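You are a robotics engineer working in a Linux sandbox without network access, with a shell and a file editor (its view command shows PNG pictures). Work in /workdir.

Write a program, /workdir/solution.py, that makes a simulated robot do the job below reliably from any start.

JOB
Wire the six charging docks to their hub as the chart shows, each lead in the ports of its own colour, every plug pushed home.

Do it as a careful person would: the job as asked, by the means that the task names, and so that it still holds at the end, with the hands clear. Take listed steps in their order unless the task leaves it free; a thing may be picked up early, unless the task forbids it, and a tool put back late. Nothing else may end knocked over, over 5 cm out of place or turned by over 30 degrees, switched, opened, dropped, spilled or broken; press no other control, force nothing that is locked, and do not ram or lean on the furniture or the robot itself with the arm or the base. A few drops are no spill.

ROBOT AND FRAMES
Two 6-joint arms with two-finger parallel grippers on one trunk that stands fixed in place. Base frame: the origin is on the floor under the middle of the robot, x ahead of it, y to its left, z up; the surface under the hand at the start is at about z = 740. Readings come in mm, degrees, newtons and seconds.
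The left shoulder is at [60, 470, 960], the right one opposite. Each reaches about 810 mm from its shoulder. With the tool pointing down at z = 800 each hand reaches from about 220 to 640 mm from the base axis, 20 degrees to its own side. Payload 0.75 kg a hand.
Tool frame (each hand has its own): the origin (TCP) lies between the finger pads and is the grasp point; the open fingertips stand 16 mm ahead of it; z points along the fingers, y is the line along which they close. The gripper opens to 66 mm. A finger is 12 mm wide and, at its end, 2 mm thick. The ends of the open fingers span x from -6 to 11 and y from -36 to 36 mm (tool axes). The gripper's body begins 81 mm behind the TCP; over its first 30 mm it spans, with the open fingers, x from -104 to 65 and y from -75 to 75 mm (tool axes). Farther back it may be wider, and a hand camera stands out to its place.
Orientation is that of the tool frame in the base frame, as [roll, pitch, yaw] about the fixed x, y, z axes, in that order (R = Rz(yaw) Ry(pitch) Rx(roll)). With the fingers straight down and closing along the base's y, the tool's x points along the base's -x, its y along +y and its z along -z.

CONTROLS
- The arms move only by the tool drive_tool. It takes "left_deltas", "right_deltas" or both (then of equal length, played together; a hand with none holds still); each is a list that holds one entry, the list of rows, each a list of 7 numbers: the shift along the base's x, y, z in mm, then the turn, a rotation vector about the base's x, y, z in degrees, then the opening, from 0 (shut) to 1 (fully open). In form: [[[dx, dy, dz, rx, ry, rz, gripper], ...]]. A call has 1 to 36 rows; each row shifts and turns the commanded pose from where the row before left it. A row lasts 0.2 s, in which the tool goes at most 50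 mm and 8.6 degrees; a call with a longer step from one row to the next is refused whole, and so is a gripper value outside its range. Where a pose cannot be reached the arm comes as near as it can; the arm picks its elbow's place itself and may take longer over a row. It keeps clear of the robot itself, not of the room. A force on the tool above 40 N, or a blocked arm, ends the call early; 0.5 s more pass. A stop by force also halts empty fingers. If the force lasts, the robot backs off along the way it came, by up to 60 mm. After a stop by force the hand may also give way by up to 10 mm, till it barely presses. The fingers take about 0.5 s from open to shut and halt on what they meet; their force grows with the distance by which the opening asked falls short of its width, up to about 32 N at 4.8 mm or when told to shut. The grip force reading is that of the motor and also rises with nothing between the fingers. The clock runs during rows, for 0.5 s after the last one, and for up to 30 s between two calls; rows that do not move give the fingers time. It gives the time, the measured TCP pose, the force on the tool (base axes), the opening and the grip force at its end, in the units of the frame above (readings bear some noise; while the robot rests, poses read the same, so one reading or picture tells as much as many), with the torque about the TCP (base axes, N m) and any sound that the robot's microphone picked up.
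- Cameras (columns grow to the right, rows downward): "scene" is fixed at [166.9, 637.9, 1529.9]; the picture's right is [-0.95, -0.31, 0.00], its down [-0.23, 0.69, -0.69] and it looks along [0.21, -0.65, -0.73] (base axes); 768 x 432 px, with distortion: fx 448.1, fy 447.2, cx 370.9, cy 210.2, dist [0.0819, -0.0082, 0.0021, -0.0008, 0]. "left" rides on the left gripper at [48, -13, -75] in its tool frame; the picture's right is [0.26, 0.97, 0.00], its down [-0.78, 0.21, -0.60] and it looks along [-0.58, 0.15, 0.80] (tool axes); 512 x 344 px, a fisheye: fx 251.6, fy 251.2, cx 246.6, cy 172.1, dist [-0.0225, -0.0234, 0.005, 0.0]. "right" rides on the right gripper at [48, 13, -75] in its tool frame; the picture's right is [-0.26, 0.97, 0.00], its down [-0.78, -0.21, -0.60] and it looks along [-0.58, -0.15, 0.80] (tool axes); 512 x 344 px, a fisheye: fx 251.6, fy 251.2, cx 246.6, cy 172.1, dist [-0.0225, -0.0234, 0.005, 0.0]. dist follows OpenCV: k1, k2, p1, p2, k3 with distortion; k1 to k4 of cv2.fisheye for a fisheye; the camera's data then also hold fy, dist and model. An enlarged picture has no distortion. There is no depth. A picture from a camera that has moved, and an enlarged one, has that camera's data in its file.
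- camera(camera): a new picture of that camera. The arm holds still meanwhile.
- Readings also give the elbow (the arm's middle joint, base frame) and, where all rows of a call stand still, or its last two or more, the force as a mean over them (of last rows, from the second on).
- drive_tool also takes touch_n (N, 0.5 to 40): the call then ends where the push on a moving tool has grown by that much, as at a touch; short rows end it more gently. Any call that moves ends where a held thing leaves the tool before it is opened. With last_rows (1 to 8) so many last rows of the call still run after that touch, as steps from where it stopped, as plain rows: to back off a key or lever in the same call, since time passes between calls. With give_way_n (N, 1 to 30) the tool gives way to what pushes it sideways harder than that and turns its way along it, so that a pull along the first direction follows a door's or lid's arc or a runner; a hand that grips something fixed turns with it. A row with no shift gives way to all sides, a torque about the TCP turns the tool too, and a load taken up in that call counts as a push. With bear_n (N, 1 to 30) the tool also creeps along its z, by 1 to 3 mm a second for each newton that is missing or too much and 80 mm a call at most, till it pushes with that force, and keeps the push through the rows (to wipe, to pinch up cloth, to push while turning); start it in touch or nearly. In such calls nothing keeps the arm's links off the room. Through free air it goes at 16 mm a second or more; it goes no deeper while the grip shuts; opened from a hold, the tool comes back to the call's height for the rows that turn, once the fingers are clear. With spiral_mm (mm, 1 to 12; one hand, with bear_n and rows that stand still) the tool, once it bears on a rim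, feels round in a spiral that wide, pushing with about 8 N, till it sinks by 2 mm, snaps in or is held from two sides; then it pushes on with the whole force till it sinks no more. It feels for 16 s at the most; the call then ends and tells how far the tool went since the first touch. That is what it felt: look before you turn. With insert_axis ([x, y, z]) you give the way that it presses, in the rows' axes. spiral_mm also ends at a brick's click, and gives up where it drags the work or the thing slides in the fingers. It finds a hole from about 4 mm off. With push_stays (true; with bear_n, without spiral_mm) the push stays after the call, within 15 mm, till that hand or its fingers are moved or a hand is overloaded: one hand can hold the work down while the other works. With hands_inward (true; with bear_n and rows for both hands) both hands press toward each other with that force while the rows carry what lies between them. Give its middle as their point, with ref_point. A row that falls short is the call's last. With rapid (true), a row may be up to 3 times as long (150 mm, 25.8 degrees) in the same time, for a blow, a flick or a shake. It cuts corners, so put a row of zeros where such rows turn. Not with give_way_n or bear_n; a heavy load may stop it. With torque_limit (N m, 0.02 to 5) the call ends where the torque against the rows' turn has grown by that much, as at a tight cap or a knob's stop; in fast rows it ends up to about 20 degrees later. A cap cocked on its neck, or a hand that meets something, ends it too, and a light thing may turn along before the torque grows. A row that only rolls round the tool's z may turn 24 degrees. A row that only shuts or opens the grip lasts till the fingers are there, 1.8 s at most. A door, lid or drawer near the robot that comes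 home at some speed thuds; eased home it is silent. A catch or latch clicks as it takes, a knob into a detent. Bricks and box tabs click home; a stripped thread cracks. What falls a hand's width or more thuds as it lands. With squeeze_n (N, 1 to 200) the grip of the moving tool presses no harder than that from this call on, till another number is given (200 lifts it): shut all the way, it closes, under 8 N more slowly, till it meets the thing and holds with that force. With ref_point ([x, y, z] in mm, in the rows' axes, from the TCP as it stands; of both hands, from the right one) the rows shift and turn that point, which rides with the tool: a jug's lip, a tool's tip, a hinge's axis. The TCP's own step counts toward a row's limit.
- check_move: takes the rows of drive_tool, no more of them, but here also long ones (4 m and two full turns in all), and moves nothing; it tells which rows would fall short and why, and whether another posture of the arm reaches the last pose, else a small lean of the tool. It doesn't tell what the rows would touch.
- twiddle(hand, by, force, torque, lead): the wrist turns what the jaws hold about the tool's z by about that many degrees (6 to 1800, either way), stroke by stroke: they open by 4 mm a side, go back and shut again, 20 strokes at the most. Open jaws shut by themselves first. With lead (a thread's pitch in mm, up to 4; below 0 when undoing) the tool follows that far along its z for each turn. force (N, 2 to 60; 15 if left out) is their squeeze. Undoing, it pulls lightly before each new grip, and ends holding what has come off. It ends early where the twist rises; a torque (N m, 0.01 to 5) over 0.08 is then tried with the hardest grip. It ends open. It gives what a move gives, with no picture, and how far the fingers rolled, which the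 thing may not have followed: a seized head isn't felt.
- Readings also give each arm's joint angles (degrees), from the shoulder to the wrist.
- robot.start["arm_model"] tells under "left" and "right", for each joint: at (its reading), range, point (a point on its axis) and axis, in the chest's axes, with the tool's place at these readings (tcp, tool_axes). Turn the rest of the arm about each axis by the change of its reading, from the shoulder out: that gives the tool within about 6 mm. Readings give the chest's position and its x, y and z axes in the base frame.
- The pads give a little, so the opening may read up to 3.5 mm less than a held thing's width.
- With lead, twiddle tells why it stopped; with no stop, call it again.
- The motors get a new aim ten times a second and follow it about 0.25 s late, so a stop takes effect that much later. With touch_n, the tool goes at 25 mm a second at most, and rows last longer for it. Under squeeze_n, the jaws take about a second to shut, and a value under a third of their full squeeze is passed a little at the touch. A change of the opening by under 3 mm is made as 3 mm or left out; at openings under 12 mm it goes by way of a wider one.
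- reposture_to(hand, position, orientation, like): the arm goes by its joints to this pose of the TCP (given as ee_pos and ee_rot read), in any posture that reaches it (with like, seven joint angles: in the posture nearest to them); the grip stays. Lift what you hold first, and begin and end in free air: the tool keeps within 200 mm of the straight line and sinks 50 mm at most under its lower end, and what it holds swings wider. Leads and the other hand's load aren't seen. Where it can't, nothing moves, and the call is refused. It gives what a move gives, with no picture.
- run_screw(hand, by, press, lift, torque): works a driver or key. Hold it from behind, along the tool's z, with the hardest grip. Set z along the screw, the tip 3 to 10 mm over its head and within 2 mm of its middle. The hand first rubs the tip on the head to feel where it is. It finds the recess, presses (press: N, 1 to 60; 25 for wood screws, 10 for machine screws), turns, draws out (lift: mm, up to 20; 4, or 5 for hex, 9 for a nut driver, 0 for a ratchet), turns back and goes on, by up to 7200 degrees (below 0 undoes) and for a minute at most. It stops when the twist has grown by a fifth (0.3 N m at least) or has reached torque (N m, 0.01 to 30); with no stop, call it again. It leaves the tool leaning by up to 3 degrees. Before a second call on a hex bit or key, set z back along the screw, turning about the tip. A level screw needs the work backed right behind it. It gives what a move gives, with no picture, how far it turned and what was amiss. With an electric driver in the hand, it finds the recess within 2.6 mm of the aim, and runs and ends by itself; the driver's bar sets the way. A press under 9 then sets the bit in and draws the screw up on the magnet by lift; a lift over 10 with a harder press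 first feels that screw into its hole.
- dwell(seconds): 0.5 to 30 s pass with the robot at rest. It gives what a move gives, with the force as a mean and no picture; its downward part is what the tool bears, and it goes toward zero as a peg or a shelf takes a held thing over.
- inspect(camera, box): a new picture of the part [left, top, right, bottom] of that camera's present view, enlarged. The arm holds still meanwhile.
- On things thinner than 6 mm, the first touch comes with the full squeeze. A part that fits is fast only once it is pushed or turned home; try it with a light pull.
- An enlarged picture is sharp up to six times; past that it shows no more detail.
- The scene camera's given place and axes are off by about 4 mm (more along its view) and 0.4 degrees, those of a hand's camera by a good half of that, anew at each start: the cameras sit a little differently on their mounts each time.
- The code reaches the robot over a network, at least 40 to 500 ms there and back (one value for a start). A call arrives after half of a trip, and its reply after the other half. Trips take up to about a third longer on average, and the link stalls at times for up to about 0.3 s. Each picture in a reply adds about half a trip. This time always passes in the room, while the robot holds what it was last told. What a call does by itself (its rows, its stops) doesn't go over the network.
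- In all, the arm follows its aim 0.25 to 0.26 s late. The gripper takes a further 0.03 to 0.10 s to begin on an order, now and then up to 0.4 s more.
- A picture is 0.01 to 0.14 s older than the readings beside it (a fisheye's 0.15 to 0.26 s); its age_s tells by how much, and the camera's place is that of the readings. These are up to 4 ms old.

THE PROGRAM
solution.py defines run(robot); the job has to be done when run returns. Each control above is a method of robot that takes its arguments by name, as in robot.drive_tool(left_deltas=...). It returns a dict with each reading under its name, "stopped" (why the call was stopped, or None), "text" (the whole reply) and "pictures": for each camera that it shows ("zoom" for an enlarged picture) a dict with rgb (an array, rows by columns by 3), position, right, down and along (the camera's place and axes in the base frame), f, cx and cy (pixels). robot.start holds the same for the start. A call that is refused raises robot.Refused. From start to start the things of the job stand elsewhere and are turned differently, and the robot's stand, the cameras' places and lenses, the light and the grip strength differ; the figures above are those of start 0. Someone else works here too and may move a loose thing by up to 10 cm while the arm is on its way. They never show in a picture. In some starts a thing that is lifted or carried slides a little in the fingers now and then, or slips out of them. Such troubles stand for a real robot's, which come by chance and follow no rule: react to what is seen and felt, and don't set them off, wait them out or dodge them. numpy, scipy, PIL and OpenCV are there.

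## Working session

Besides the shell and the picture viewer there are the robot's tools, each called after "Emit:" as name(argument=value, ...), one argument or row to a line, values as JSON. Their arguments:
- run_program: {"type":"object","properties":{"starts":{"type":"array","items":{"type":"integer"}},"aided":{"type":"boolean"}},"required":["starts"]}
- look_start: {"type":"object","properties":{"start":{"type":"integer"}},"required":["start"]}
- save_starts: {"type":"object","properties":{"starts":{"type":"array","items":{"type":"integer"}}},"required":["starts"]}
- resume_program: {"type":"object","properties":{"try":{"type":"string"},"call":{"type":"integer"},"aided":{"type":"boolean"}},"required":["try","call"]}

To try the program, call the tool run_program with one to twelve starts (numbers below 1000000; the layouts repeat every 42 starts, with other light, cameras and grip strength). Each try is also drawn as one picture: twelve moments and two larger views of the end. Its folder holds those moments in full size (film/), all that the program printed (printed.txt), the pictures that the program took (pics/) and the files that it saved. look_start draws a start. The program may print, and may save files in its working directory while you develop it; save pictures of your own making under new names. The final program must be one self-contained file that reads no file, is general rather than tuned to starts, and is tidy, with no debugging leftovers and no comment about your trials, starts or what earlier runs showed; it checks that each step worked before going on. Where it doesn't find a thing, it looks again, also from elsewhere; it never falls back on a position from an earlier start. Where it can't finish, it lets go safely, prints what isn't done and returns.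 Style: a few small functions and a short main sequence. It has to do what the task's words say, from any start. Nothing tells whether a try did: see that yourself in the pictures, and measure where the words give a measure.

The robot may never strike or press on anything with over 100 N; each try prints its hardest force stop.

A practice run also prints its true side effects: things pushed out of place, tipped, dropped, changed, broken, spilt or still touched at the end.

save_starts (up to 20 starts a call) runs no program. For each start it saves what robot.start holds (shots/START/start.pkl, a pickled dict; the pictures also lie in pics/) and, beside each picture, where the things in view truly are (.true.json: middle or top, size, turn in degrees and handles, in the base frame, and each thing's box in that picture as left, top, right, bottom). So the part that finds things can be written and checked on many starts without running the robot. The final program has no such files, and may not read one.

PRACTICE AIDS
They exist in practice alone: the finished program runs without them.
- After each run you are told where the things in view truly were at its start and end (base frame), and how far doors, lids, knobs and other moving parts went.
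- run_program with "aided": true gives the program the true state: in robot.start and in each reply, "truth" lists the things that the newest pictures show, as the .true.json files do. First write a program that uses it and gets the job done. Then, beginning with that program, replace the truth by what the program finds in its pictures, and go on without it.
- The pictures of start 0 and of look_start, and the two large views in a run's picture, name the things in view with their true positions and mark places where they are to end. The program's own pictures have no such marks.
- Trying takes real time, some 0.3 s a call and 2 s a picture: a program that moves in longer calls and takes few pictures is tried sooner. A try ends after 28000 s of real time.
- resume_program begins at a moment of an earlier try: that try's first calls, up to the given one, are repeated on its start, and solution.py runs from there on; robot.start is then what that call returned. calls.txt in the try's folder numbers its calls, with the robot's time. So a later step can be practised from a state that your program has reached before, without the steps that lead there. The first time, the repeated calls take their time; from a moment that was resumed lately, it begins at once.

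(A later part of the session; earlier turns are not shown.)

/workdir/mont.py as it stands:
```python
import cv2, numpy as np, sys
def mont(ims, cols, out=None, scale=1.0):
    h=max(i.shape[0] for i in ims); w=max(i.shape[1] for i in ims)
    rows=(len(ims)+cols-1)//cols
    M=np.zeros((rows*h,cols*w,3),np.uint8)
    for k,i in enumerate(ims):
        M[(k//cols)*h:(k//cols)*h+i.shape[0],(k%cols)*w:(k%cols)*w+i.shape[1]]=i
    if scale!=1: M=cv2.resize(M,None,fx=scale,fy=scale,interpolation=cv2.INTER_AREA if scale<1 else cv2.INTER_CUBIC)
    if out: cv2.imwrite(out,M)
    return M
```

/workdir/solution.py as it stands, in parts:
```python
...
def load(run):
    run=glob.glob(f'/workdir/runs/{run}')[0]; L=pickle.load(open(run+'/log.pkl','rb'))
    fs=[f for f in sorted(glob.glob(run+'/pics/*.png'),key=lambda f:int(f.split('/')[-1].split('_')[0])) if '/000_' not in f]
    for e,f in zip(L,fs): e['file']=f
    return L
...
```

Emit:
run_program(
  starts=[0,2,3,4,5,6,7,8,9,11,12,13],
)

```text
start 0: the program ran to its end; ended at 991 s after 710 calls; force stops 0; side effects: none; picture: runs/020_start0/film.png
truly, at the start (base frame, mm): blue lead middle [448.0, 197.0, 744.0]; flat blue plug middle [431.0, 30.0, 746.0], turned 179.0 degrees; round blue plug middle [472.0, 364.0, 746.0], turned -9.0 degrees; yellow lead middle [314.0, 100.0, 742.0]; flat yellow plug middle [314.0, -70.0, 746.0], turned -180.0 degrees; round yellow plug middle [314.0, 269.0, 746.0], turned 0.0 degrees; red lead middle [468.0, 130.0, 744.0]; flat red plug middle [450.0, -40.0, 746.0], turned 175.0 degrees; round red plug middle [483.0, 298.0, 746.0], turned -6.0 degrees; green lead middle [470.0, -379.0, 742.0]; flat green plug middle [450.0, -212.0, 746.0], turned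 12.0 degrees; round green plug middle [520.0, -544.0, 746.0], turned -168.0 degrees; purple lead middle [409.0, -411.0, 742.0]; flat purple plug middle [354.0, -251.0, 746.0], turned 19.0 degrees; round purple plug middle [465.0, -572.0, 746.0], turned -161.0 degrees; orange lead middle [450.0, -276.0, 743.0]
truly, at the end (base frame, mm): blue lead middle [473.0, 122.0, 755.0]; flat blue plug middle [537.0, -10.0, 770.0], turned -90.0 degrees; round blue plug middle [538.0, 245.0, 770.0], turned -90.0 degrees; yellow lead middle [465.0, 43.0, 760.0]; flat yellow plug middle [537.0, -81.0, 770.0], turned -92.0 degrees; round yellow plug middle [538.0, 160.0, 770.0], turned -91.0 degrees; red lead middle [453.0, 27.0, 752.0]; flat red plug middle [537.0, -46.0, 770.0], turned -90.0 degrees; round red plug middle [538.0, 75.0, 770.0], turned -90.0 degrees; green lead middle [448.0, -210.0, 753.0]; flat green plug middle [537.0, -118.0, 770.0], turned -91.0 degrees; round green plug middle [537.0, -275.0, 771.0], turned -89.0 degrees; purple lead middle [450.0, -278.0, 756.0]; flat purple plug middle [537.0, -190.0, 770.0], turned -90.0 degrees; round purple plug middle [538.0, -360.0, 770.0], turned -90.0 degrees; orange lead middle [488.0, -307.0, 759.0]
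{'GRIP': 15, '  from': 12, 'SETBACK': 1, 'STOPPED': 1, 'PRESS': 3, 'lay down': 2, 'RAKE': 0, 'REFUSED': 0, 'snap': 12}
All twelve plugs are home.

start 2: the program ran to its end; ended at 1107 s after 657 calls; force stops 0; side effects: none; picture: runs/020_start2/film.png
truly, at the start (base frame, mm): blue lead middle [342.0, 50.0, 742.0]; flat blue plug middle [332.0, -120.0, 746.0], turned 177.0 degrees; round blue plug middle [351.0, 219.0, 746.0], turned -3.0 degrees; yellow lead middle [417.0, 159.0, 742.0]; flat yellow plug middle [459.0, -6.0, 746.0], turned -166.0 degrees; round yellow plug middle [374.0, 323.0, 746.0], turned 14.0 degrees; red lead middle [453.0, 20.0, 750.0]; flat red plug middle [456.0, -150.0, 746.0], turned -179.0 degrees; round red plug middle [450.0, 189.0, 746.0], turned 1.0 degrees; green lead middle [455.0, -431.0, 742.0]; flat green plug middle [445.0, -262.0, 746.0], turned 4.0 degrees; round green plug middle [466.0, -601.0, 746.0], turned -176.0 degrees; purple lead middle [289.0, -355.0, 742.0]; flat purple plug middle [263.0, -188.0, 746.0], turned 9.0 degrees; round purple plug middle [315.0, -523.0, 746.0], turned -171.0 degrees; orange lead middle [389.0, -389.0, 742.0]
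truly, at the end (base frame, mm): blue lead middle [417.0, 68.0, 756.0]; flat blue plug middle [487.0, -60.0, 770.0], turned -91.0 degrees; round blue plug middle [488.0, 195.0, 769.0], turned -90.0 degrees; yellow lead middle [419.0, -12.0, 757.0]; flat yellow plug middle [487.0, -132.0, 770.0], turned -91.0 degrees; round yellow plug middle [488.0, 109.0, 770.0], turned -88.0 degrees; red lead middle [404.0, -27.0, 761.0]; flat red plug middle [487.0, -96.0, 770.0], turned -90.0 degrees; round red plug middle [488.0, 25.0, 770.0], turned -90.0 degrees; green lead middle [400.0, -252.0, 753.0]; round green plug middle [488.0, -325.0, 770.0], turned -90.0 degrees; purple lead middle [401.0, -326.0, 756.0]; flat purple plug middle [487.0, -240.0, 770.0], turned -90.0 degrees; round purple plug middle [488.0, -410.0, 770.0], turned -89.0 degrees; orange lead middle [435.0, -356.0, 764.0]; flat orange plug middle [487.0, -205.0, 770.0], turned -89.0 degrees
{'GRIP': 16, '  from': 12, 'SETBACK': 2, 'STOPPED': 2, 'PRESS': 0, 'lay down': 2, 'RAKE': 0, 'REFUSED': 0, 'snap': 12}
All twelve plugs are home.

start 3: the program ran to its end; ended at 744 s after 558 calls; force stops 0; side effects: none; picture: runs/020_start3/film.png
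truly, at the start (base frame, mm): blue lead middle [368.0, 132.0, 742.0]; flat blue plug middle [358.0, -37.0, 746.0], turned 177.0 degrees; round blue plug middle [377.0, 301.0, 746.0], turned -3.0 degrees; yellow lead middle [292.0, 167.0, 742.0]; flat yellow plug middle [318.0, -1.0, 746.0], turned -171.0 degrees; round yellow plug middle [267.0, 335.0, 746.0], turned 9.0 degrees; red lead middle [410.0, 144.0, 742.0]; flat red plug middle [410.0, -26.0, 746.0], turned -180.0 degrees; round red plug middle [409.0, 314.0, 746.0], turned 0.0 degrees; green lead middle [450.0, -276.0, 742.0]; flat green plug middle [458.0, -107.0, 746.0], turned -2.0 degrees; round green plug middle [443.0, -446.0, 746.0], turned 178.0 degrees; purple lead middle [276.0, -183.0, 742.0]; flat purple plug middle [261.0, -15.0, 746.0], turned 5.0 degrees; round purple plug middle [291.0, -353.0, 746.0], turned -175.0 degrees; orange lead middle [404.0, -370.0, 742.0]
truly, at the end (base frame, mm): blue lead middle [421.0, 172.0, 760.0]; flat blue plug middle [487.0, 40.0, 770.0], turned -90.0 degrees; round blue plug middle [487.0, 295.0, 771.0], turned -90.0 degrees; yellow lead middle [415.0, 92.0, 759.0]; flat yellow plug middle [487.0, -32.0, 770.0], turned -90.0 degrees; round yellow plug middle [488.0, 210.0, 770.0], turned -90.0 degrees; red lead middle [397.0, 73.0, 752.0]; flat red plug middle [487.0, 4.0, 770.0], turned -89.0 degrees; round red plug middle [488.0, 125.0, 770.0], turned -90.0 degrees; green lead middle [447.0, -128.0, 778.0]; flat green plug middle [487.0, -67.0, 770.0], turned -93.0 degrees; round green plug middle [488.0, -225.0, 770.0], turned -90.0 degrees; purple lead middle [402.0, -224.0, 755.0]; flat purple plug middle [487.0, -140.0, 770.0], turned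 -90.0 degrees; round purple plug middle [488.0, -310.0, 770.0], turned -90.0 degrees; orange lead middle [435.0, -256.0, 760.0]
{'GRIP': 12, '  from': 12, 'SETBACK': 0, 'STOPPED': 0, 'PRESS': 0, 'lay down': 0, 'RAKE': 0, 'REFUSED': 1, 'snap': 12}
All twelve plugs are home.

start 4: the program ran to its end; ended at 913 s after 558 calls; force stops 0; side effects: none; picture: runs/020_start4/film.png
truly, at the start (base frame, mm): blue lead middle [371.0, 286.0, 742.0]; flat blue plug middle [375.0, 116.0, 746.0], turned -179.0 degrees; round blue plug middle [367.0, 455.0, 746.0], turned 1.0 degrees; yellow lead middle [281.0, 147.0, 742.0]; flat yellow plug middle [262.0, -22.0, 746.0], turned 174.0 degrees; round yellow plug middle [300.0, 315.0, 746.0], turned -6.0 degrees; red lead middle [431.0, 219.0, 742.0]; flat red plug middle [451.0, 51.0, 746.0], turned -173.0 degrees; round red plug middle [411.0, 387.0, 746.0], turned 7.0 degrees; green lead middle [428.0, -235.0, 742.0]; flat green plug middle [425.0, -66.0, 746.0], turned 1.0 degrees; round green plug middle [431.0, -405.0, 746.0], turned -179.0 degrees; purple lead middle [326.0, -322.0, 742.0]; flat purple plug middle [316.0, -153.0, 746.0], turned 8.0 degrees; round purple plug middle [363.0, -489.0, 746.0], turned -172.0 degrees; orange lead middle [358.0, -195.0, 742.0]
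truly, at the end (base frame, mm): blue lead middle [420.0, 222.0, 759.0]; flat blue plug middle [487.0, 90.0, 770.0], turned -90.0 degrees; round blue plug middle [488.0, 345.0, 770.0], turned -90.0 degrees; yellow lead middle [415.0, 142.0, 759.0]; flat yellow plug middle [487.0, 19.0, 770.0], turned -91.0 degrees; round yellow plug middle [488.0, 260.0, 770.0], turned -90.0 degrees; red lead middle [398.0, 126.0, 752.0]; flat red plug middle [487.0, 54.0, 770.0], turned -89.0 degrees; round red plug middle [488.0, 175.0, 770.0], turned -90.0 degrees; green lead middle [399.0, -100.0, 753.0]; flat green plug middle [487.0, -18.0, 770.0], turned -90.0 degrees; round green plug middle [488.0, -175.0, 770.0], turned -90.0 degrees; purple lead middle [400.0, -180.0, 756.0]; flat purple plug middle [487.0, -90.0, 770.0], turned -90.0 degrees; round purple plug middle [488.0, -260.0, 770.0], turned -90.0 degrees; orange lead middle [433.0, -206.0, 763.0]
{'GRIP': 12, '  from': 13, 'SETBACK': 0, 'STOPPED': 0, 'PRESS': 0, 'lay down': 0, 'RAKE': 0, 'REFUSED': 0, 'snap': 12}
All twelve plugs are home.

start 5: the program ran to its end; ended at 737 s after 543 calls; force stops 0; side effects: none; picture: runs/020_start5/film.png
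truly, at the start (base frame, mm): blue lead middle [321.0, 191.0, 742.0]; flat blue plug middle [334.0, 22.0, 746.0], turned -176.0 degrees; round blue plug middle [309.0, 360.0, 746.0], turned 4.0 degrees; yellow lead middle [352.0, 92.0, 744.0]; flat yellow plug middle [325.0, -74.0, 746.0], turned 165.0 degrees; round yellow plug middle [414.0, 253.0, 746.0], turned -15.0 degrees; red lead middle [388.0, 167.0, 742.0]; flat red plug middle [397.0, -2.0, 746.0], turned 177.0 degrees; round red plug middle [412.0, 337.0, 746.0], turned -3.0 degrees; green lead middle [396.0, -314.0, 742.0]; flat green plug middle [381.0, -145.0, 746.0], turned 5.0 degrees; round green plug middle [411.0, -483.0, 746.0], turned -175.0 degrees; purple lead middle [325.0, -388.0, 744.0]; flat purple plug middle [261.0, -230.0, 746.0], turned 25.0 degrees; round purple plug middle [377.0, -551.0, 746.0], turned -164.0 degrees; orange lead middle [313.0, -337.0, 743.0]
truly, at the end (base frame, mm): blue lead middle [363.0, 122.0, 757.0]; flat blue plug middle [437.0, -9.0, 770.0], turned -92.0 degrees; round blue plug middle [438.0, 245.0, 770.0], turned -89.0 degrees; yellow lead middle [363.0, 41.0, 756.0]; flat yellow plug middle [437.0, -82.0, 770.0], turned -90.0 degrees; round yellow plug middle [438.0, 160.0, 770.0], turned -90.0 degrees; red lead middle [363.0, 50.0, 754.0]; flat red plug middle [437.0, -46.0, 770.0], turned -90.0 degrees; round red plug middle [438.0, 75.0, 770.0], turned -90.0 degrees; green lead middle [349.0, -202.0, 752.0]; flat green plug middle [437.0, -118.0, 770.0], turned -90.0 degrees; purple lead middle [351.0, -278.0, 755.0]; flat purple plug middle [437.0, -190.0, 770.0], turned -90.0 degrees; round purple plug middle [438.0, -360.0, 770.0], turned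 -90.0 degrees; orange lead middle [386.0, -306.0, 758.0]; flat orange plug middle [437.0, -154.0, 770.0], turned -90.0 degrees
{'GRIP': 12, '  from': 13, 'SETBACK': 0, 'STOPPED': 0, 'PRESS': 0, 'lay down': 0, 'RAKE': 0, 'REFUSED': 0, 'snap': 12}
All twelve plugs are home.

start 6: the program ran to its end; ended at 915 s after 769 calls; force stops 2, the hardest at 40 N; side effects: none; picture: runs/020_start6/film.png
truly, at the start (base frame, mm): blue lead middle [420.0, 246.0, 743.0]; flat blue plug middle [365.0, 82.0, 746.0], turned 175.0 degrees; round blue plug middle [393.0, 420.0, 746.0], turned -5.0 degrees; yellow lead middle [309.0, 137.0, 742.0]; flat yellow plug middle [295.0, -32.0, 746.0], turned 175.0 degrees; round yellow plug middle [322.0, 306.0, 746.0], turned -5.0 degrees; red lead middle [364.0, 148.0, 742.0]; flat red plug middle [345.0, -21.0, 746.0], turned 174.0 degrees; round red plug middle [383.0, 316.0, 746.0], turned -6.0 degrees; green lead middle [457.0, -365.0, 742.0]; flat green plug middle [431.0, -189.0, 746.0], turned 18.0 degrees; round green plug middle [535.0, -512.0, 746.0], turned -162.0 degrees; purple lead middle [270.0, -280.0, 742.0]; flat purple plug middle [276.0, -111.0, 746.0], turned -2.0 degrees; round purple plug middle [263.0, -450.0, 746.0], turned 178.0 degrees; orange lead middle [443.0, -278.0, 746.0]
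truly, at the end (base frame, mm): blue lead middle [411.0, 172.0, 753.0]; flat blue plug middle [487.0, 40.0, 769.0], turned -89.0 degrees; round blue plug middle [488.0, 295.0, 770.0], turned -90.0 degrees; yellow lead middle [411.0, 92.0, 756.0]; round yellow plug middle [488.0, 210.0, 770.0], turned -90.0 degrees; red lead middle [399.0, 86.0, 754.0]; flat red plug middle [487.0, 4.0, 770.0], turned -89.0 degrees; round red plug middle [488.0, 125.0, 770.0], turned -90.0 degrees; green lead middle [438.0, -221.0, 751.0]; round green plug middle [476.0, -393.0, 746.0], turned 173.0 degrees; purple lead middle [401.0, -229.0, 756.0]; round purple plug middle [488.0, -310.0, 770.0], turned -90.0 degrees; orange lead middle [443.0, -234.0, 759.0]; round orange plug middle [488.0, -395.0, 770.0], turned -90.0 degrees; lighted hand mirror middle [595.0, -395.0, 822.0], turned -90.0 degrees; lint remover middle [595.0, -310.0, 813.0], turned -90.0 degrees
{'GRIP': 13, '  from': 11, 'SETBACK': 38, 'STOPPED': 2, 'PRESS': 1, 'lay down': 2, 'RAKE': 0, 'REFUSED': 0, 'snap': 11}
Not plugged in: green round

start 7: the program ran to its end; ended at 912 s after 605 calls; force stops 0; side effects: none; picture: runs/020_start7/film.png
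truly, at the start (base frame, mm): blue lead middle [374.0, 178.0, 742.0]; flat blue plug middle [362.0, 9.0, 746.0], turned 176.0 degrees; round blue plug middle [386.0, 347.0, 746.0], turned -4.0 degrees; yellow lead middle [305.0, 197.0, 742.0]; flat yellow plug middle [316.0, 27.0, 746.0], turned -176.0 degrees; round yellow plug middle [293.0, 365.0, 746.0], turned 4.0 degrees; red lead middle [436.0, 167.0, 742.0]; flat red plug middle [435.0, -3.0, 746.0], turned 180.0 degrees; round red plug middle [437.0, 336.0, 746.0], turned 0.0 degrees; green lead middle [489.0, -378.0, 746.0]; flat green plug middle [463.0, -203.0, 746.0], turned 22.0 degrees; round green plug middle [588.0, -518.0, 746.0], turned -158.0 degrees; purple lead middle [320.0, -316.0, 742.0]; flat purple plug middle [316.0, -147.0, 746.0], turned 2.0 degrees; round purple plug middle [325.0, -486.0, 746.0], turned -178.0 degrees; orange lead middle [460.0, -267.0, 744.0]
truly, at the end (base frame, mm): blue lead middle [421.0, 171.0, 759.0]; round blue plug middle [488.0, 295.0, 770.0], turned -90.0 degrees; yellow lead middle [415.0, 93.0, 759.0]; round yellow plug middle [488.0, 210.0, 770.0], turned -90.0 degrees; red lead middle [397.0, 75.0, 752.0]; round red plug middle [488.0, 125.0, 770.0], turned -90.0 degrees; green lead middle [412.0, -154.0, 753.0]; flat green plug middle [487.0, -68.0, 770.0], turned -92.0 degrees; round green plug middle [488.0, -225.0, 770.0], turned -90.0 degrees; purple lead middle [400.0, -226.0, 756.0]; flat purple plug middle [487.0, -140.0, 770.0], turned -90.0 degrees; round purple plug middle [488.0, -310.0, 770.0], turned -90.0 degrees; orange lead middle [426.0, -259.0, 757.0]; flat orange plug middle [487.0, -104.0, 770.0], turned -89.0 degrees;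 round orange plug middle [488.0, -395.0, 770.0], turned -90.0 degrees; lighted hand mirror middle [595.0, -395.0, 822.0], turned -90.0 degrees
{'GRIP': 14, '  from': 12, 'SETBACK': 1, 'STOPPED': 1, 'PRESS': 1, 'lay down': 1, 'RAKE': 0, 'REFUSED': 0, 'snap': 12}
All twelve plugs are home.

start 8: the program ran to its end; ended at 1239 s after 876 calls; force stops 5, the hardest at 40 N; side effects: none; picture: runs/020_start8/film.png
truly, at the start (base frame, mm): blue lead middle [354.0, 54.0, 742.0]; flat blue plug middle [359.0, -116.0, 746.0], turned -178.0 degrees; round blue plug middle [349.0, 223.0, 746.0], turned 2.0 degrees; yellow lead middle [280.0, 51.0, 742.0]; flat yellow plug middle [277.0, -119.0, 746.0], turned 179.0 degrees; round yellow plug middle [283.0, 220.0, 746.0], turned -1.0 degrees; red lead middle [467.0, -26.0, 742.0]; flat red plug middle [457.0, -196.0, 746.0], turned 177.0 degrees; round red plug middle [477.0, 143.0, 746.0], turned -3.0 degrees; green lead middle [431.0, -440.0, 742.0]; flat green plug middle [440.0, -271.0, 746.0], turned -3.0 degrees; round green plug middle [422.0, -610.0, 746.0], turned 177.0 degrees; purple lead middle [307.0, -472.0, 742.0]; flat purple plug middle [301.0, -303.0, 746.0], turned 2.0 degrees; round purple plug middle [313.0, -642.0, 746.0], turned -178.0 degrees; orange lead middle [472.0, -527.0, 742.0]
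truly, at the end (base frame, mm): blue lead middle [420.0, 22.0, 761.0]; flat blue plug middle [487.0, -110.0, 770.0], turned -91.0 degrees; round blue plug middle [488.0, 145.0, 770.0], turned -90.0 degrees; yellow lead middle [414.0, -58.0, 761.0]; flat yellow plug middle [487.0, -182.0, 770.0], turned -91.0 degrees; round yellow plug middle [488.0, 60.0, 770.0], turned -90.0 degrees; red lead middle [397.0, -77.0, 753.0]; green lead middle [400.0, -302.0, 753.0]; flat green plug middle [487.0, -218.0, 770.0], turned -90.0 degrees; round green plug middle [488.0, -375.0, 770.0], turned -90.0 degrees; purple lead middle [401.0, -377.0, 755.0]; flat purple plug middle [487.0, -290.0, 770.0], turned -90.0 degrees; round purple plug middle [488.0, -460.0, 770.0], turned -90.0 degrees; orange lead middle [454.0, -327.0, 758.0]; flat orange plug middle [487.0, -254.0, 769.0], turned -91.0 degrees; round orange plug middle [471.0, -485.0, 746.0], turned -108.0 degrees
{'GRIP': 13, '  from': 16, 'SETBACK': 25, 'STOPPED': 6, 'PRESS': 1, 'lay down': 1, 'RAKE': 0, 'REFUSED': 0, 'snap': 12}
Not plugged in: orange round

start 9: the program ran to its end; ended at 899 s after 654 calls; force stops 0; side effects: none; picture: runs/020_start9/film.png
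truly, at the start (base frame, mm): blue lead middle [418.0, 132.0, 742.0]; flat blue plug middle [363.0, -28.0, 746.0], turned 161.0 degrees; round blue plug middle [473.0, 293.0, 746.0], turned -19.0 degrees; yellow lead middle [268.0, 37.0, 742.0]; flat yellow plug middle [275.0, -133.0, 746.0], turned -178.0 degrees; round yellow plug middle [260.0, 206.0, 746.0], turned 2.0 degrees; red lead middle [431.0, 132.0, 742.0]; flat red plug middle [433.0, -38.0, 746.0], turned -179.0 degrees; round red plug middle [429.0, 302.0, 746.0], turned 1.0 degrees; green lead middle [433.0, -285.0, 742.0]; flat green plug middle [438.0, -116.0, 746.0], turned -1.0 degrees; round green plug middle [429.0, -456.0, 746.0], turned 179.0 degrees; purple lead middle [309.0, -288.0, 742.0]; flat purple plug middle [313.0, -119.0, 746.0], turned -1.0 degrees; round purple plug middle [305.0, -459.0, 746.0], turned 179.0 degrees; orange lead middle [389.0, -423.0, 742.0]
truly, at the end (base frame, mm): blue lead middle [383.0, -16.0, 748.0]; flat blue plug middle [487.0, -60.0, 769.0], turned -90.0 degrees; round blue plug middle [460.0, 47.0, 746.0], turned -91.0 degrees; yellow lead middle [416.0, -7.0, 760.0]; flat yellow plug middle [488.0, -132.0, 770.0], turned -90.0 degrees; round yellow plug middle [488.0, 110.0, 770.0], turned -90.0 degrees; red lead middle [397.0, -17.0, 752.0]; flat red plug middle [487.0, -96.0, 770.0], turned -89.0 degrees; round red plug middle [488.0, 25.0, 770.0], turned -90.0 degrees; green lead middle [403.0, -247.0, 755.0]; flat green plug middle [487.0, -168.0, 770.0], turned -90.0 degrees; round green plug middle [488.0, -325.0, 770.0], turned -90.0 degrees; purple lead middle [401.0, -325.0, 757.0]; flat purple plug middle [487.0, -240.0, 770.0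], turned -89.0 degrees; round purple plug middle [488.0, -410.0, 770.0], turned -90.0 degrees; orange lead middle [434.0, -355.0, 765.0]
{'GRIP': 13, '  from': 11, 'SETBACK': 24, 'STOPPED': 0, 'PRESS': 0, 'lay down': 2, 'RAKE': 0, 'REFUSED': 0, 'snap': 11}
Not plugged in: blue round

start 11: the program ran to its end; ended at 759 s after 546 calls; force stops 0; side effects: none; picture: runs/020_start11/film.png
truly, at the start (base frame, mm): blue lead middle [423.0, 309.0, 744.0]; flat blue plug middle [358.0, 154.0, 746.0], turned 150.0 degrees; round blue plug middle [472.0, 470.0, 746.0], turned -16.0 degrees; yellow lead middle [298.0, 209.0, 742.0]; flat yellow plug middle [267.0, 42.0, 746.0], turned 170.0 degrees; round yellow plug middle [329.0, 376.0, 746.0], turned -10.0 degrees; red lead middle [421.0, 234.0, 742.0]; flat red plug middle [455.0, 68.0, 746.0], turned -168.0 degrees; round red plug middle [386.0, 398.0, 746.0], turned 11.0 degrees; green lead middle [440.0, -229.0, 742.0]; flat green plug middle [405.0, -64.0, 746.0], turned 12.0 degrees; round green plug middle [476.0, -396.0, 746.0], turned -168.0 degrees; purple lead middle [317.0, -305.0, 742.0]; flat purple plug middle [296.0, -137.0, 746.0], turned 7.0 degrees; round purple plug middle [338.0, -474.0, 746.0], turned -173.0 degrees; orange lead middle [353.0, -123.0, 742.0]
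truly, at the end (base frame, mm): blue lead middle [448.0, 224.0, 752.0]; flat blue plug middle [487.0, 90.0, 770.0], turned -91.0 degrees; round blue plug middle [488.0, 345.0, 769.0], turned -90.0 degrees; yellow lead middle [417.0, 142.0, 756.0]; flat yellow plug middle [487.0, 18.0, 770.0], turned -90.0 degrees; round yellow plug middle [488.0, 260.0, 770.0], turned -90.0 degrees; red lead middle [438.0, 128.0, 751.0]; flat red plug middle [487.0, 54.0, 770.0], turned -89.0 degrees; round red plug middle [488.0, 175.0, 770.0], turned -90.0 degrees; green lead middle [399.0, -102.0, 753.0]; flat green plug middle [487.0, -18.0, 770.0], turned -90.0 degrees; round green plug middle [488.0, -175.0, 770.0], turned -90.0 degrees; purple lead middle [401.0, -176.0, 756.0]; flat purple plug middle [487.0, -90.0, 770.0], turned -90.0 degrees; round purple plug middle [488.0, -260.0, 770.0], turned -90.0 degrees; orange lead middle [433.0, -206.0, 762.0]
{'GRIP': 12, '  from': 12, 'SETBACK': 0, 'STOPPED': 0, 'PRESS': 0, 'lay down': 0, 'RAKE': 0, 'REFUSED': 0, 'snap': 12}
All twelve plugs are home.

start 12: the program ran to its end; ended at 909 s after 604 calls; force stops 0; side effects: none; picture: runs/020_start12/film.png
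truly, at the start (base frame, mm): blue lead middle [331.0, 155.0, 742.0]; flat blue plug middle [330.0, -15.0, 746.0], turned 180.0 degrees; round blue plug middle [331.0, 324.0, 746.0], turned 0.0 degrees; yellow lead middle [333.0, 255.0, 743.0]; flat yellow plug middle [403.0, 100.0, 746.0], turned -163.0 degrees; round yellow plug middle [300.0, 425.0, 746.0], turned 17.0 degrees; red lead middle [392.0, 159.0, 742.0]; flat red plug middle [367.0, -9.0, 746.0], turned 172.0 degrees; round red plug middle [416.0, 326.0, 746.0], turned -8.0 degrees; green lead middle [387.0, -324.0, 742.0]; flat green plug middle [374.0, -155.0, 746.0], turned 5.0 degrees; round green plug middle [400.0, -493.0, 746.0], turned -175.0 degrees; purple lead middle [248.0, -290.0, 742.0]; flat purple plug middle [239.0, -121.0, 746.0], turned 3.0 degrees; round purple plug middle [256.0, -460.0, 746.0], turned -177.0 degrees; orange lead middle [296.0, -249.0, 742.0]
truly, at the end (base frame, mm): blue lead middle [370.0, 171.0, 758.0]; flat blue plug middle [437.0, 40.0, 770.0], turned -90.0 degrees; round blue plug middle [438.0, 295.0, 770.0], turned -90.0 degrees; yellow lead middle [369.0, 94.0, 752.0]; flat yellow plug middle [437.0, -32.0, 769.0], turned -91.0 degrees; round yellow plug middle [438.0, 210.0, 769.0], turned -89.0 degrees; red lead middle [345.0, 70.0, 753.0]; flat red plug middle [437.0, 4.0, 770.0], turned -88.0 degrees; round red plug middle [438.0, 125.0, 770.0], turned -90.0 degrees; green lead middle [350.0, -152.0, 753.0]; flat green plug middle [437.0, -68.0, 770.0], turned -90.0 degrees; round green plug middle [438.0, -225.0, 770.0], turned -90.0 degrees; purple lead middle [351.0, -225.0, 757.0]; flat purple plug middle [437.0, -140.0, 770.0], turned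 -90.0 degrees; round purple plug middle [438.0, -310.0, 770.0], turned -90.0 degrees; orange lead middle [384.0, -256.0, 763.0]
{'GRIP': 15, '  from': 12, 'SETBACK': 1, 'STOPPED': 0, 'PRESS': 0, 'lay down': 3, 'RAKE': 0, 'REFUSED': 0, 'snap': 12}
All twelve plugs are home.

start 13: the program ran to its end; ended at 782 s after 588 calls; force stops 0; side effects: none; picture: runs/020_start13/film.png
truly, at the start (base frame, mm): blue lead middle [360.0, 149.0, 742.0]; flat blue plug middle [374.0, -20.0, 746.0], turned -175.0 degrees; round blue plug middle [346.0, 318.0, 746.0], turned 5.0 degrees; yellow lead middle [290.0, 182.0, 742.0]; flat yellow plug middle [290.0, 12.0, 746.0], turned -180.0 degrees; round yellow plug middle [290.0, 351.0, 746.0], turned 0.0 degrees; red lead middle [447.0, 82.0, 742.0]; flat red plug middle [422.0, -86.0, 746.0], turned 172.0 degrees; round red plug middle [472.0, 250.0, 746.0], turned -8.0 degrees; green lead middle [469.0, -301.0, 742.0]; flat green plug middle [476.0, -130.0, 746.0], turned -4.0 degrees; round green plug middle [453.0, -469.0, 746.0], turned 176.0 degrees; purple lead middle [281.0, -329.0, 742.0]; flat purple plug middle [295.0, -160.0, 746.0], turned -5.0 degrees; round purple plug middle [268.0, -499.0, 746.0], turned 175.0 degrees; orange lead middle [429.0, -381.0, 742.0]
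truly, at the end (base frame, mm): blue lead middle [420.0, 122.0, 759.0]; flat blue plug middle [487.0, -10.0, 770.0], turned -90.0 degrees; round blue plug middle [488.0, 245.0, 770.0], turned -90.0 degrees; yellow lead middle [415.0, 42.0, 759.0]; flat yellow plug middle [487.0, -82.0, 769.0], turned -91.0 degrees; round yellow plug middle [488.0, 160.0, 770.0], turned -90.0 degrees; red lead middle [398.0, 27.0, 752.0]; green lead middle [397.0, -218.0, 752.0]; flat green plug middle [487.0, -118.0, 770.0], turned -90.0 degrees; purple lead middle [401.0, -276.0, 757.0]; round purple plug middle [488.0, -360.0, 770.0], turned -90.0 degrees; orange lead middle [436.0, -306.0, 758.0]; flat orange plug middle [487.0, -155.0, 770.0], turned -89.0 degrees; round orange plug middle [488.0, -445.0, 770.0], turned -90.0 degrees; lighted hand mirror middle [595.0, -445.0, 822.0], turned -90.0 degrees; lint remover middle [595.0, -360.0, 813.0], turned -90.0 degrees
{'GRIP': 14, '  from': 12, 'SETBACK': 0, 'STOPPED': 0, 'PRESS': 0, 'lay down': 2, 'RAKE': 0, 'REFUSED': 0, 'snap': 12}
All twelve plugs are home.
```

```bash
cd /workdir; rm -rf parts_020; cp -r parts parts_020; for s in 6 8 9; do echo "== $s"; grep -E "GRIP|SETBACK|RAKE|lay down|PRESS|STOPPED|REFUSED|PASS" runs/020_start$s/log.txt | cut -c1-190 | sed 's/^\[[0-9]*\] SETBACK/SETBACK/' | uniq -c; done
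```

```text
== 6
      1 [35] GRIP ('orange', 'flat') right [25.  0.  0. -1.  0.] 0 87.5
      1 [45] GRIP ('orange', 'round') right [25.  0.  0. -1.  0.] -15 148.4
      1 [52] GRIP ('green', 'flat') right [25.  0.  0. -1.  0.] 0 197.8
      1 [54] STOPPED right stopped in row 6 (right hand): the force on the tool passed its limit at 40 N (the readings are from after the stop); the commanded pose is now the measured one ['stopped 
      1 [54] lay down [-85.   0. -24.] [0.   0.   0.36] True False
      1 [54] STOPPED right stopped (right hand): the force on the tool passed its limit at 40 N (the readings are from after the stop); the commanded pose is now the measured one ['stopped (right ha
      1 SETBACK the right arm stopped short
      1 SETBACK no hand can get at it where it lies
      1 [58] GRIP ('green', 'flat') right [20. 22.  0. -1.  0.] None 240.4
      1 [59] lay down [-85.   0. -24.] [0.   0.   0.36] True False
      1 [61] GRIP ('green', 'flat') right [25.  0.  0. -1.  0.] 0 273.9
     12 SETBACK no hand can get at it where it lies
      1 [95] GRIP ('blue', 'flat') left [25.  0.  0. -1.  0.] 0 366.3
      1 [101] GRIP ('blue', 'round') left [25.  0.  0. -1.  0.] 0 414.2
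      1 [107] GRIP ('red', 'flat') left [25.  0.  0. -1.  0.] 0 460.4
      1 [114] GRIP ('red', 'round') left [25.  0.  0. -1.  0.] 0 516.2
      1 [120] GRIP ('yellow', 'flat') right [25.  0.  0. -1.  0.] 0 564.0
      1 [126] GRIP ('yellow', 'round') left [25.  0.  0. -1.  0.] 0 611.0
      1 [132] GRIP ('purple', 'flat') right [25.  0.  0. -1.  0.] 0 657.1
      1 [138] GRIP ('purple', 'round') right [25.  0.  0. -1.  0.] 0 704.2
      1 [142] PASS
     12 SETBACK no hand can get at it where it lies
      1 [167] PRESS ('orange', 'round') 11.8
      1 [178] PASS
     12 SETBACK no hand can get at it where it lies
      1 [213] PASS
== 8
      1 [36] GRIP ('orange', 'flat') right [ 25. -12.   0.  -1.   0.] 0 104.2
      1 [52] GRIP ('orange', 'round') right [25.  0.  0. -1.  0.] 15 178.9
      1 [58] GRIP ('red', 'flat') right [25.  0.  0. -1.  0.] 0 239.1
      1 [65] GRIP ('red', 'round') left [25. -6.  0. -1.  0.] -15 297.9
      1 [71] GRIP ('green', 'flat') right [25.   0.   0.  -9.   3.5] 0 352.8
      1 [76] STOPPED right stopped in row 4 (right hand): the force on the tool passed its limit at 40 N (the readings are from after the stop); the commanded pose is now the measured one ['stopped 
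      1 [76] lay down [-85.   0. -24.] [ 0.    0.   -0.62] True False
      1 [76] STOPPED right stopped (right hand): the arm was blocked; the commanded pose is now the measured one ['stopped (right hand): the arm was blocked; the commanded pose is now the measured o
      1 SETBACK the right arm stopped short
      1 [78] GRIP ('green', 'flat') right [25.  0.  0. -1.  0.] 0 406.9
      1 [81] STOPPED right stopped in row 5 (right hand): the force on the tool passed its limit at 40 N (the readings are from after the stop); the commanded pose is now the measured one ['stopped 
      1 [85] STOPPED right stopped in row 5 (right hand): the force on the tool passed its limit at 40 N (the readings are from after the stop); the commanded pose is now the measured one ['stopped 
      1 [87] STOPPED right stopped in row 2 (right hand): the force on the tool passed its limit at 40 N (the readings are from after the stop); the commanded pose is now the measured one ['stopped 
      1 [93] GRIP ('green', 'round') right [25.  0.  0. -1.  0.] -15 556.2
      1 [99] GRIP ('blue', 'flat') right [25.  0.  0. -1.  0.] 0 605.9
      1 [105] GRIP ('blue', 'round') left [25.  0.  0. -1.  0.] 0 657.8
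      1 [111] GRIP ('purple', 'flat') right [25.  0.  0. -1.  0.] 0 710.2
      1 [117] GRIP ('purple', 'round') right [25.  0.  0. -1.  0.] -15 763.6
      1 [123] GRIP ('yellow', 'flat') right [25.  0.  0. -1.  0.] 0 813.8
      1 [129] GRIP ('yellow', 'round') left [25.  0.  0. -1.  0.] 0 864.7
      1 [133] PASS
     12 SETBACK no hand can get at it where it lies
      1 [178] PRESS ('orange', 'flat') 17.6
      1 [178] STOPPED right stopped in row 5 (right hand): the force on the tool passed its limit at 40 N (the readings are from after the stop); the commanded pose is now the measured one ['stopped
      1 [186] PASS
     12 SETBACK no hand can get at it where it lies
      1 [233] PASS
== 9
      1 [34] GRIP ('green', 'flat') right [25.  0.  0. -1.  0.] 0 95.4
      1 [41] GRIP ('green', 'round') right [25.  0.  0. -1.  0.] 0 152.1
      1 [47] GRIP ('red', 'flat') left [20.  0.  0. -1.  0.] None 65.9
      1 [48] lay down [-85.  30. -24.] [  0.     0.   -44.93] True False
      1 [50] GRIP ('red', 'flat') right [20.  0.  0. -1.  0.] 0 241.3
      1 [58] GRIP ('red', 'round') left [ 20.   0.   0. -20.   0.] None 301.5
      1 [59] lay down [-115. -120.  -24.] [  0.     0.   -44.93] True False
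      1 [61] GRIP ('red', 'round') left [25.  0.  0. -5.  0.] 0 332.0
      1 [68] GRIP ('blue', 'flat') right [25.  0.  0. -1.  0.] 0 397.4
     12 SETBACK no hand can get at it where it lies
      1 [101] GRIP ('orange', 'flat') right [25.   0.   0.  -1.   3.5] 0 505.8
      1 [108] GRIP ('orange', 'round') right [25.  0.  0. -1.  0.] -15 560.2
      1 [114] GRIP ('purple', 'flat') right [25.  0.  0. -1.  0.] 0 609.5
      1 [120] GRIP ('purple', 'round') right [25.  0.  0. -1.  0.] -15 661.0
      1 [126] GRIP ('yellow', 'flat') right [25.  0.  0. -1.  0.] 0 710.1
      1 [133] GRIP ('yellow', 'round') left [25.  6.  0. -1.  0.] 0 764.8
      1 [137] PASS
     12 SETBACK no hand can get at it where it lies
      1 [172] PASS
```

```bash
cd /workdir && for s in 0 2 3 7 12; do echo "== $s"; grep -E -B1 "SETBACK|PRESS|STOPPED|REFUSED" runs/020_start$s/log.txt | cut -c1-260 ; done
```

```text
== 0
[59] shut 296.2 [ 4.32 -0.33  5.11] F [-2.4 -0.5  5.7] w 0.0  
[59] SETBACK the fingers missed it or caught something else
--
[64]   push 25 1.5 [ 4.67 -0.92  3.93] [-19.3   3.2  -9.2] 
[64] STOPPED right stopped in row 3 (right hand): the held thing left the tool; the commanded pose is now the measured one ['stopped in row 3 (right hand): the held thing left the tool; the commanded pose is now the measured one']
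--
[127] home? 0.58 [-0.68 -0.61  0.02  1.42  0.07  1.58] [0.62 0.73]
[127] PRESS ('green', 'round') 11.9
--
[128] home? 0.61 [-1.07 -0.35  0.03  1.03  0.05  1.08] [0.66 0.73]
[128] PRESS ('green', 'round') 11.9
--
[129] home? 0.65 [-2.39 -0.28  0.01 -0.9   0.1   0.84] [0.71 0.91]
[129] PRESS ('green', 'round') 11.9
== 2
[67] shut 365.3 [2.8  1.13 5.73] F [ 0.3 -0.2  1.8] w 16.3  
[67] STOPPED right stopped in row 8 (right hand): the held thing left the tool; the commanded pose is now the measured one ['stopped in row 8 (right hand): the held thing left the tool; the commanded pose is now the measured one']
[67] SETBACK the right arm stopped short
--
[77] swing left 0 [ 59.02  52.45  60.02 -25.57  56.73  70.86]
[77] STOPPED left stopped (left hand): the held thing left the tool; the commanded pose is now the measured one ['stopped (left hand): the held thing left the tool; the commanded pose is now the measured one']
[77] SETBACK the left arm stopped short
== 3
[108] swing right 0 [ 47.46  29.21 107.33 -46.42  30.59  85.46]
[108] REFUSED [  58.19   29.48  104.01 -138.63  -28.3   109.57] [ 47.46  29.21 107.33 -46.42  30.59  85.46]
== 7
[36] shut 121.2 [ 1.5  -0.31  1.54] F [-3.4 -2.2  2.9] w 16.7  
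[36] STOPPED right stopped in row 9 (right hand): the held thing left the tool; the commanded pose is now the measured one ['stopped in row 9 (right hand): the held thing left the tool; the commanded pose is now the measured one']
[36] SETBACK the right arm stopped short
--
[88] home? 0.52 [-0.86  0.39 -0.05  0.48  0.01  1.03] [0.48 0.94]
[88] PRESS ('blue', 'flat') 16.0
== 12
[95] swing right 0 [ 62.43  38.03  85.7  -30.12  48.32  81.24]
[95] SETBACK the port is out of reach as the plug sits in the fingers
```

```bash
cd /workdir && grep -v -E "swing|adjust" runs/020_start6/log.txt | awk '/GRIP \(.green., .flat/{p=1} /GRIP \(.blue., .flat/{p=0} p' | cut -c1-150 | head -60; echo ======; grep -v -E "swing|adjust" runs/020_start8/log.txt | awk '/GRIP \(.green., .flat/{p=1} /GRIP \(.green., .round/{p=0} p' | cut -c1-150 | head -90
```

```text
[52] GRIP ('green', 'flat') right [25.  0.  0. -1.  0.] 0 197.8
[53] hover 0.49 [ 1.82 -3.27  1.32  0.13 -1.06 -0.99]
[53] down 210.1 [0.99 0.53 3.9 ] F [-3.5 -3.5  5.4] w 26.3  
[53] shut 211.7 [1.81 0.94 3.99] F [-2.1 -1.3  0.7] w 15.7  
[54] held [0.61 0.61 0.23 0.22 0.13] [ 3.54  0.2   0.45  0.09  2.84 -0.7 ] 16.0
[54] STOPPED right stopped in row 6 (right hand): the force on the tool passed its limit at 40 N (the readings are from after the stop); the commanded
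[54] lay down [-85.   0. -24.] [0.   0.   0.36] True False
[54] STOPPED right stopped (right hand): the force on the tool passed its limit at 40 N (the readings are from after the stop); the commanded pose is 
[54] SETBACK the right arm stopped short
[56] lying green flat [0.55 0.33 0.98 0.63] [ 469.26 -135.35  741.67] [ 0.91  2.64 11.85]
[56] crowded [0.17 0.23 0.29 0.14 0.15 0.04 0.  ] -1
[56] SETBACK no hand can get at it where it lies
[58] lying green flat [0.39 0.3  0.98 0.85] [ 468.6  -136.73  741.8 ] [-0.25 -1.55 12.12]
[58] crowded [0.   0.01 0.15 0.   0.28 0.   0.02] -1
[58] GRIP ('green', 'flat') right [20. 22.  0. -1.  0.] None 240.4
[59] hover 0.99 [ 2.19  1.57  3.59 -2.4   1.53 -0.62]
[59] down 253.1 [ 0.62 -0.09  3.79] F [-2.5 -1.7  1.9] w 26.3  
[59] shut 254.6 [1.34 1.24 5.26] F [-2.  -0.7  0.5] w 16.8  
[59] lay down [-85.   0. -24.] [0.   0.   0.36] True False
[61] lying green flat [0.3  0.28 0.89 0.55] [429.76 -58.67 747.33] [ 3.67 -1.15 25.9 ]
[61] crowded [0.01 0.01 0.01 0.01 0.   0.01 0.06] -1
[61] GRIP ('green', 'flat') right [25.  0.  0. -1.  0.] 0 273.9
[62] hover 0.72 [ 6.57  2.   -0.05  1.99  2.76  2.33]
[62] down 284.0 [-0.48 -0.57  3.35] F [-1.1 -1.5  0.1] w 26.9  
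[62] shut 285.5 [ 0.95 -1.05  3.78] F [ 0.6  1.2 -0.5] w 16.2  
[63] held [0.2  0.21 0.6  0.09 0.2 ] [-0.52 -2.09 -2.38  1.14 10.9   0.04] 16.2
[64] port [ 1.49 -0.89  0.6 ] [0.96 0.   0.82]
[64]   from [-15.19  -0.43  -1.95  -0.18   0.26  -0.04]
[64]   push 0 0 [-6.7   0.53 -1.73] [-5.4 -6.9  1.2] 
[64]   push 8 0 [-1.62 -1.58 -0.79] [-14.9  -7.8   3.3] 
[64]   push 14 0 [ 2.1  -1.83 -0.88] [-19.4  -4.9   2.3] 
[64]   push 19 0 [ 4.31 -2.17 -1.16] [-21.2  -1.6   2.3] ['heard: snap']
[64]   push 19 0 [ 4.41 -2.08 -1.16] [-23.3  -0.5   4.1] 
[65] port [-0.05 -0.36  0.61] [0.8 1.  0. ]
[65] home? 0.47 [ 0.9  -0.14  0.12  0.59  0.3   1.01] [0.5  0.94]
[65] RESULT ('green', 'flat') True
[68] lying green round [0.95 0.2 ] [ 473.9  -394.68  743.53] [  3.03  -0.78 -96.93]
[68] crowded [0.6  0.42 0.21 0.62 0.   0.5  0.06] -20
[68] SETBACK no hand can get at it where it lies
[71] lying green round [0.98 0.45] [ 474.36 -394.34  744.24] [  2.43   2.29 -96.56]
[71] crowded [0.32 0.13 0.02 0.53 0.   0.62 0.06] -9
[71] SETBACK no hand can get at it where it lies
[73] lying green round [0.96 0.36] [ 473.82 -394.54  743.43] [  1.77  -1.17 -96.94]
[73] crowded [0.6  0.44 0.23 0.6  0.   0.47 0.06] -20
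[73] SETBACK no hand can get at it where it lies
[75] lying green round [0.95 0.36] [ 473.91 -394.42  743.49] [  1.96  -0.89 -96.92]
[75] SETBACK no hand can get at it where it lies
[78] lying green round [0.97 0.46] [ 474.33 -394.13  744.5 ] [  3.02   2.44 -96.64]
[78] crowded [0.32 0.13 0.02 0.53 0.   0.62 0.06] -9
[78] SETBACK no hand can get at it where it lies
[80] lying green round [0.97 0.35] [ 473.81 -394.45  743.25] [  1.8   -1.3  -96.85]
[80] crowded [0.61 0.45 0.24 0.61 0.   0.47 0.06] -20
[80] SETBACK no hand can get at it where it lies
[82] lying green round [0.96 0.35] [ 474.04 -394.23  743.54] [  3.04  -1.5  -96.85]
[82] crowded [0.61 0.46 0.24 0.6  0.   0.47 0.06] -20
[82] SETBACK no hand can get at it where it lies
[84] lying green round [0.97 0.23] [ 473.86 -394.49  743.19] [  2.54  -1.56 -97.16]
[84] SETBACK no hand can get at it where it lies
[86] lying green round [0.98 0.23] [ 473.97 -394.47  743.62] [  2.84  -2.08 -97.02]
[86] crowded [0.61 0.46 0.25 0.61 0.   0.47 0.06] -20
======
[71] GRIP ('green', 'flat') right [25.   0.   0.  -9.   3.5] 0 352.8
[72] hover 0.97 [-1.32  1.61  0.19  0.23  2.63  0.1 ]
[72] down 366.5 [0.3  0.43 0.23] F [-1.1 -0.4  0.3] w 27.1  
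[72] shut 368.2 [1.22 0.94 0.63] F [-0.8  0.1 -0.2] w 15.8  
[73] held [0.66 0.69 0.25 0.7  0.11] [ 0.84 -0.02  0.94 -0.58 -0.37  0.63] 15.8
[74] port [-6.08 -6.93 -5.  ] [0. 0. 0.]
[75] held [0.81 0.81 0.81 0.76 0.81] [ 0.15 -0.28  0.54 -0.54  1.46 -1.32] 16.1
[76] port [2.86 0.55 0.15] [0.67 0.5  0.  ]
[76] STOPPED right stopped in row 4 (right hand): the force on the tool passed its limit at 40 N (the readings are from after the stop); the commanded
[76] lay down [-85.   0. -24.] [ 0.    0.   -0.62] True False
[76] STOPPED right stopped (right hand): the arm was blocked; the commanded pose is now the measured one ['stopped (right hand): the arm was blocked; 
[76] SETBACK the right arm stopped short
[78] lying green flat [0.64 0.29 0.98 0.63] [ 443.56 -246.19  744.09] [-0.24  0.25  7.66]
[78] crowded [0. 0. 0. 0. 0. 0. 0.] -1
[78] GRIP ('green', 'flat') right [25.  0.  0. -1.  0.] 0 406.9
[79] hover 0.99 [ 0.03  0.35  2.4   0.35  0.17 -0.05]
[79] down 418.3 [3.43 0.92 0.2 ] F [-0.7 -0.4  0.1] w 27.3  
[79] shut 420.0 [3.44 0.52 0.1 ] F [-3.  -2.5  4.3] w 15.8  
[80] held [0.89] [ 0.46 -0.12 -0.05 -0.46 -0.28  0.07] 15.8
[81] port [ 3.08  0.13 -0.36] [0.69 0.56 0.  ]
[81]   from [-17.83  -6.23  -5.24  -1.     1.07  -0.01]
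[81] STOPPED right stopped in row 5 (right hand): the force on the tool passed its limit at 40 N (the readings are from after the stop); the commanded
[81]   push 0 0 [-14.34 -10.38  -8.62] [-5.6 -7.6  0.8] ['stopped in row 5 (right hand): the force on the tool passed its limit at 40 N (the readings 
[82] held [0.84 0.86] [ 0.31 -0.03  0.04 -0.5  -0.03  0.11] 15.8
[83] port [1.8  0.21 0.42] [0.76 0.59 0.21]
[83]   from [-19.81  -5.33  -5.48  -0.95   1.3   -0.74]
[83]   push 0 0 [-15.45  -4.74  -7.81] [-21.4 -27.8   1.3] 
[83]   push 0 0 [-14.95  -4.54  -7.81] [-21.6 -26.1   1. ] 
[83]   push 0 0 [-14.55  -4.44  -8.21] [-21.3 -25.2   1.9] 
[83]   push 0 0 [-14.26  -4.34  -8.22] [-19.9 -25.8   0.6] 
[83]   push 0 0 [-14.15  -4.24  -8.32] [-21.5 -24.6   0.9] 
[83]   push 0 1.5 [-14.29  -4.52  -7.81] [-14.  -19.7  -4.7] 
[83]   push 2 -1.5 [-13.06  -4.76  -7.8 ] [-20.5 -21.8   1.2] 
[83]   push 4 1 [-13.37  -4.44  -7.72] [-15.6 -18.8  -4.9] 
[83]   push 6 -1 [-12.29  -4.53  -7.64] [-24.  -22.5   0.4] 
[84] held [0.86] [-0.1   0.18  0.39 -0.31  0.37  0.17] 15.8
[85] port [ 2.77 -0.22 -0.14] [0.9  0.72 0.74]
[85]   from [-17.75   0.71  -2.29  -0.01   0.59  -0.86]
[85]   push 0 0 [-14.22  -0.6   -5.21] [-21.4 -13.3   2.4] 
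[85]   push 8 0 [-10.77  -3.91  -4.79] [-25.2 -11.1   3. ] 
[85]   push 14 0 [-10.45  -4.27  -4.92] [-34.5 -11.9   4.5] 
[85]   push 14 0 [-10.35  -4.17  -5.01] [-34.8 -11.1   4.4] 
[85]   push 14 0 [-10.35  -4.17  -5.11] [-35.  -11.9   4.3] 
[85]   push 14 1.5 [-10.57  -4.26  -4.7 ] [-28.   -7.9  -5.1] 
[85] STOPPED right stopped in row 5 (right hand): the force on the tool passed its limit at 40 N (the readings are from after the stop); the commanded
[85]   push 16 -1.5 [-13.14  -4.62  -6.78] [-8.9 -1.6  2.2] ['stopped in row 5 (right hand): the force on the tool passed its limit at 40 N (the readi
[86] held [0.84 0.83 0.84 0.83 0.84] [ 0.48 -0.12 -0.11 -0.23 -0.36 -0.12] 15.8
[87] port [ 1.19 -0.17  0.33] [1.   0.81 0.95]
[87]   from [-15.84   0.    -1.92  -0.03   0.5   -0.58]
[87]   push 0 0 [-10.72  -1.61  -4.34] [-14.2  -7.9   1.4] 
[87]   push 8 0 [-8.3  -4.39 -3.96] [-19.3  -7.3   1.1] 
[87]   push 14 0 [-8.04 -4.47 -3.86] [-29.   -8.    2.7] 
[87]   push 19 0 [-7.82 -4.48 -4.15] [-38.6  -6.5   6.3] 
[87]   push 19 0 [-7.99 -4.5  -4.43] [-36.6  -6.5   8.7] 
[87]   push 19 1.5 [-8.31 -4.49 -4.04] [-28.3  -3.6  -4.8] 
[87]   push 21 -1.5 [-8.11 -4.39 -4.34] [-37.9  -6.7   7.6] 
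[87] STOPPED right stopped in row 2 (right hand): the force on the tool passed its limit at 40 N (the readings are from after the stop); the commanded
[87]   push 21 1 [-9.35 -4.26 -5.13] [-5.8 -0.6  0.8] ['stopped in row 2 (right hand): the force on the tool passed its limit at 40 N (the readings ar
[88] held [0.83 0.83 0.83 0.83 0.86] [ 0.46 -0.09 -0.12 -0.24 -0.6   0.17] 15.8
[89] port [ 3.   -0.85  0.08] [1.   0.76 0.85]
[89]   from [-13.94   0.1   -1.82  -0.13   0.05  -0.53]
[89]   push 0 0 [-8.86  0.14 -0.09] [-11.5  -6.1   2.6] 
[89]   push 8 0 [-6.79 -0.46 -0.01] [-16.6  -5.3   2.4] 
[89]   push 14 0 [-3.92 -1.17 -0.02] [-21.4  -3.3   0.8] 
[89]   push 19 0 [-1.15 -1.07 -0.23] [-28.1  -4.    2.6] ['heard: snap']
[89]   push 19 0 [-0.92 -1.13 -0.24] [-35.2  -7.5   6. ] 
[90] port [0.08 0.23 0.63] [0.67 1.   0.  ]
[90] home? 0.59 [ 0.55 -0.43  0.08  0.11  0.12  0.24] [0.72 0.83]
[90] RESULT ('green', 'flat') True
[93] lying green round [0.98 0.51] [ 394.96 -508.08  744.58] [  2.65  -1.25 -78.33]
[93] crowded [0. 0. 0. 0. 0. 0. 0.] -1
```

```bash
cd /workdir && cat > vv.py <<'E'
import sys
from solution import load
from mont import *
ims=[]
for run,ks in eval(sys.argv[1]).items():
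    L=load(run)
    for k in ks:
        im=cv2.imread(L[k]['file']); cv2.putText(im,f"{run[9:]}:{k} {L[k]['tag']}",(3,20),0,.8,(255,255,255),2); ims.append(im)
mont(ims,int(sys.argv[2]),'v/a.png',float(sys.argv[3]) if len(sys.argv)>3 else 1)
E
python3 vv.py "{'020_start6':[50,52,53,54,55,56,57,66],'020_start8':[70,71,72,73,74,75,76,77]}" 4 0.8
```

```text
(no output)
```

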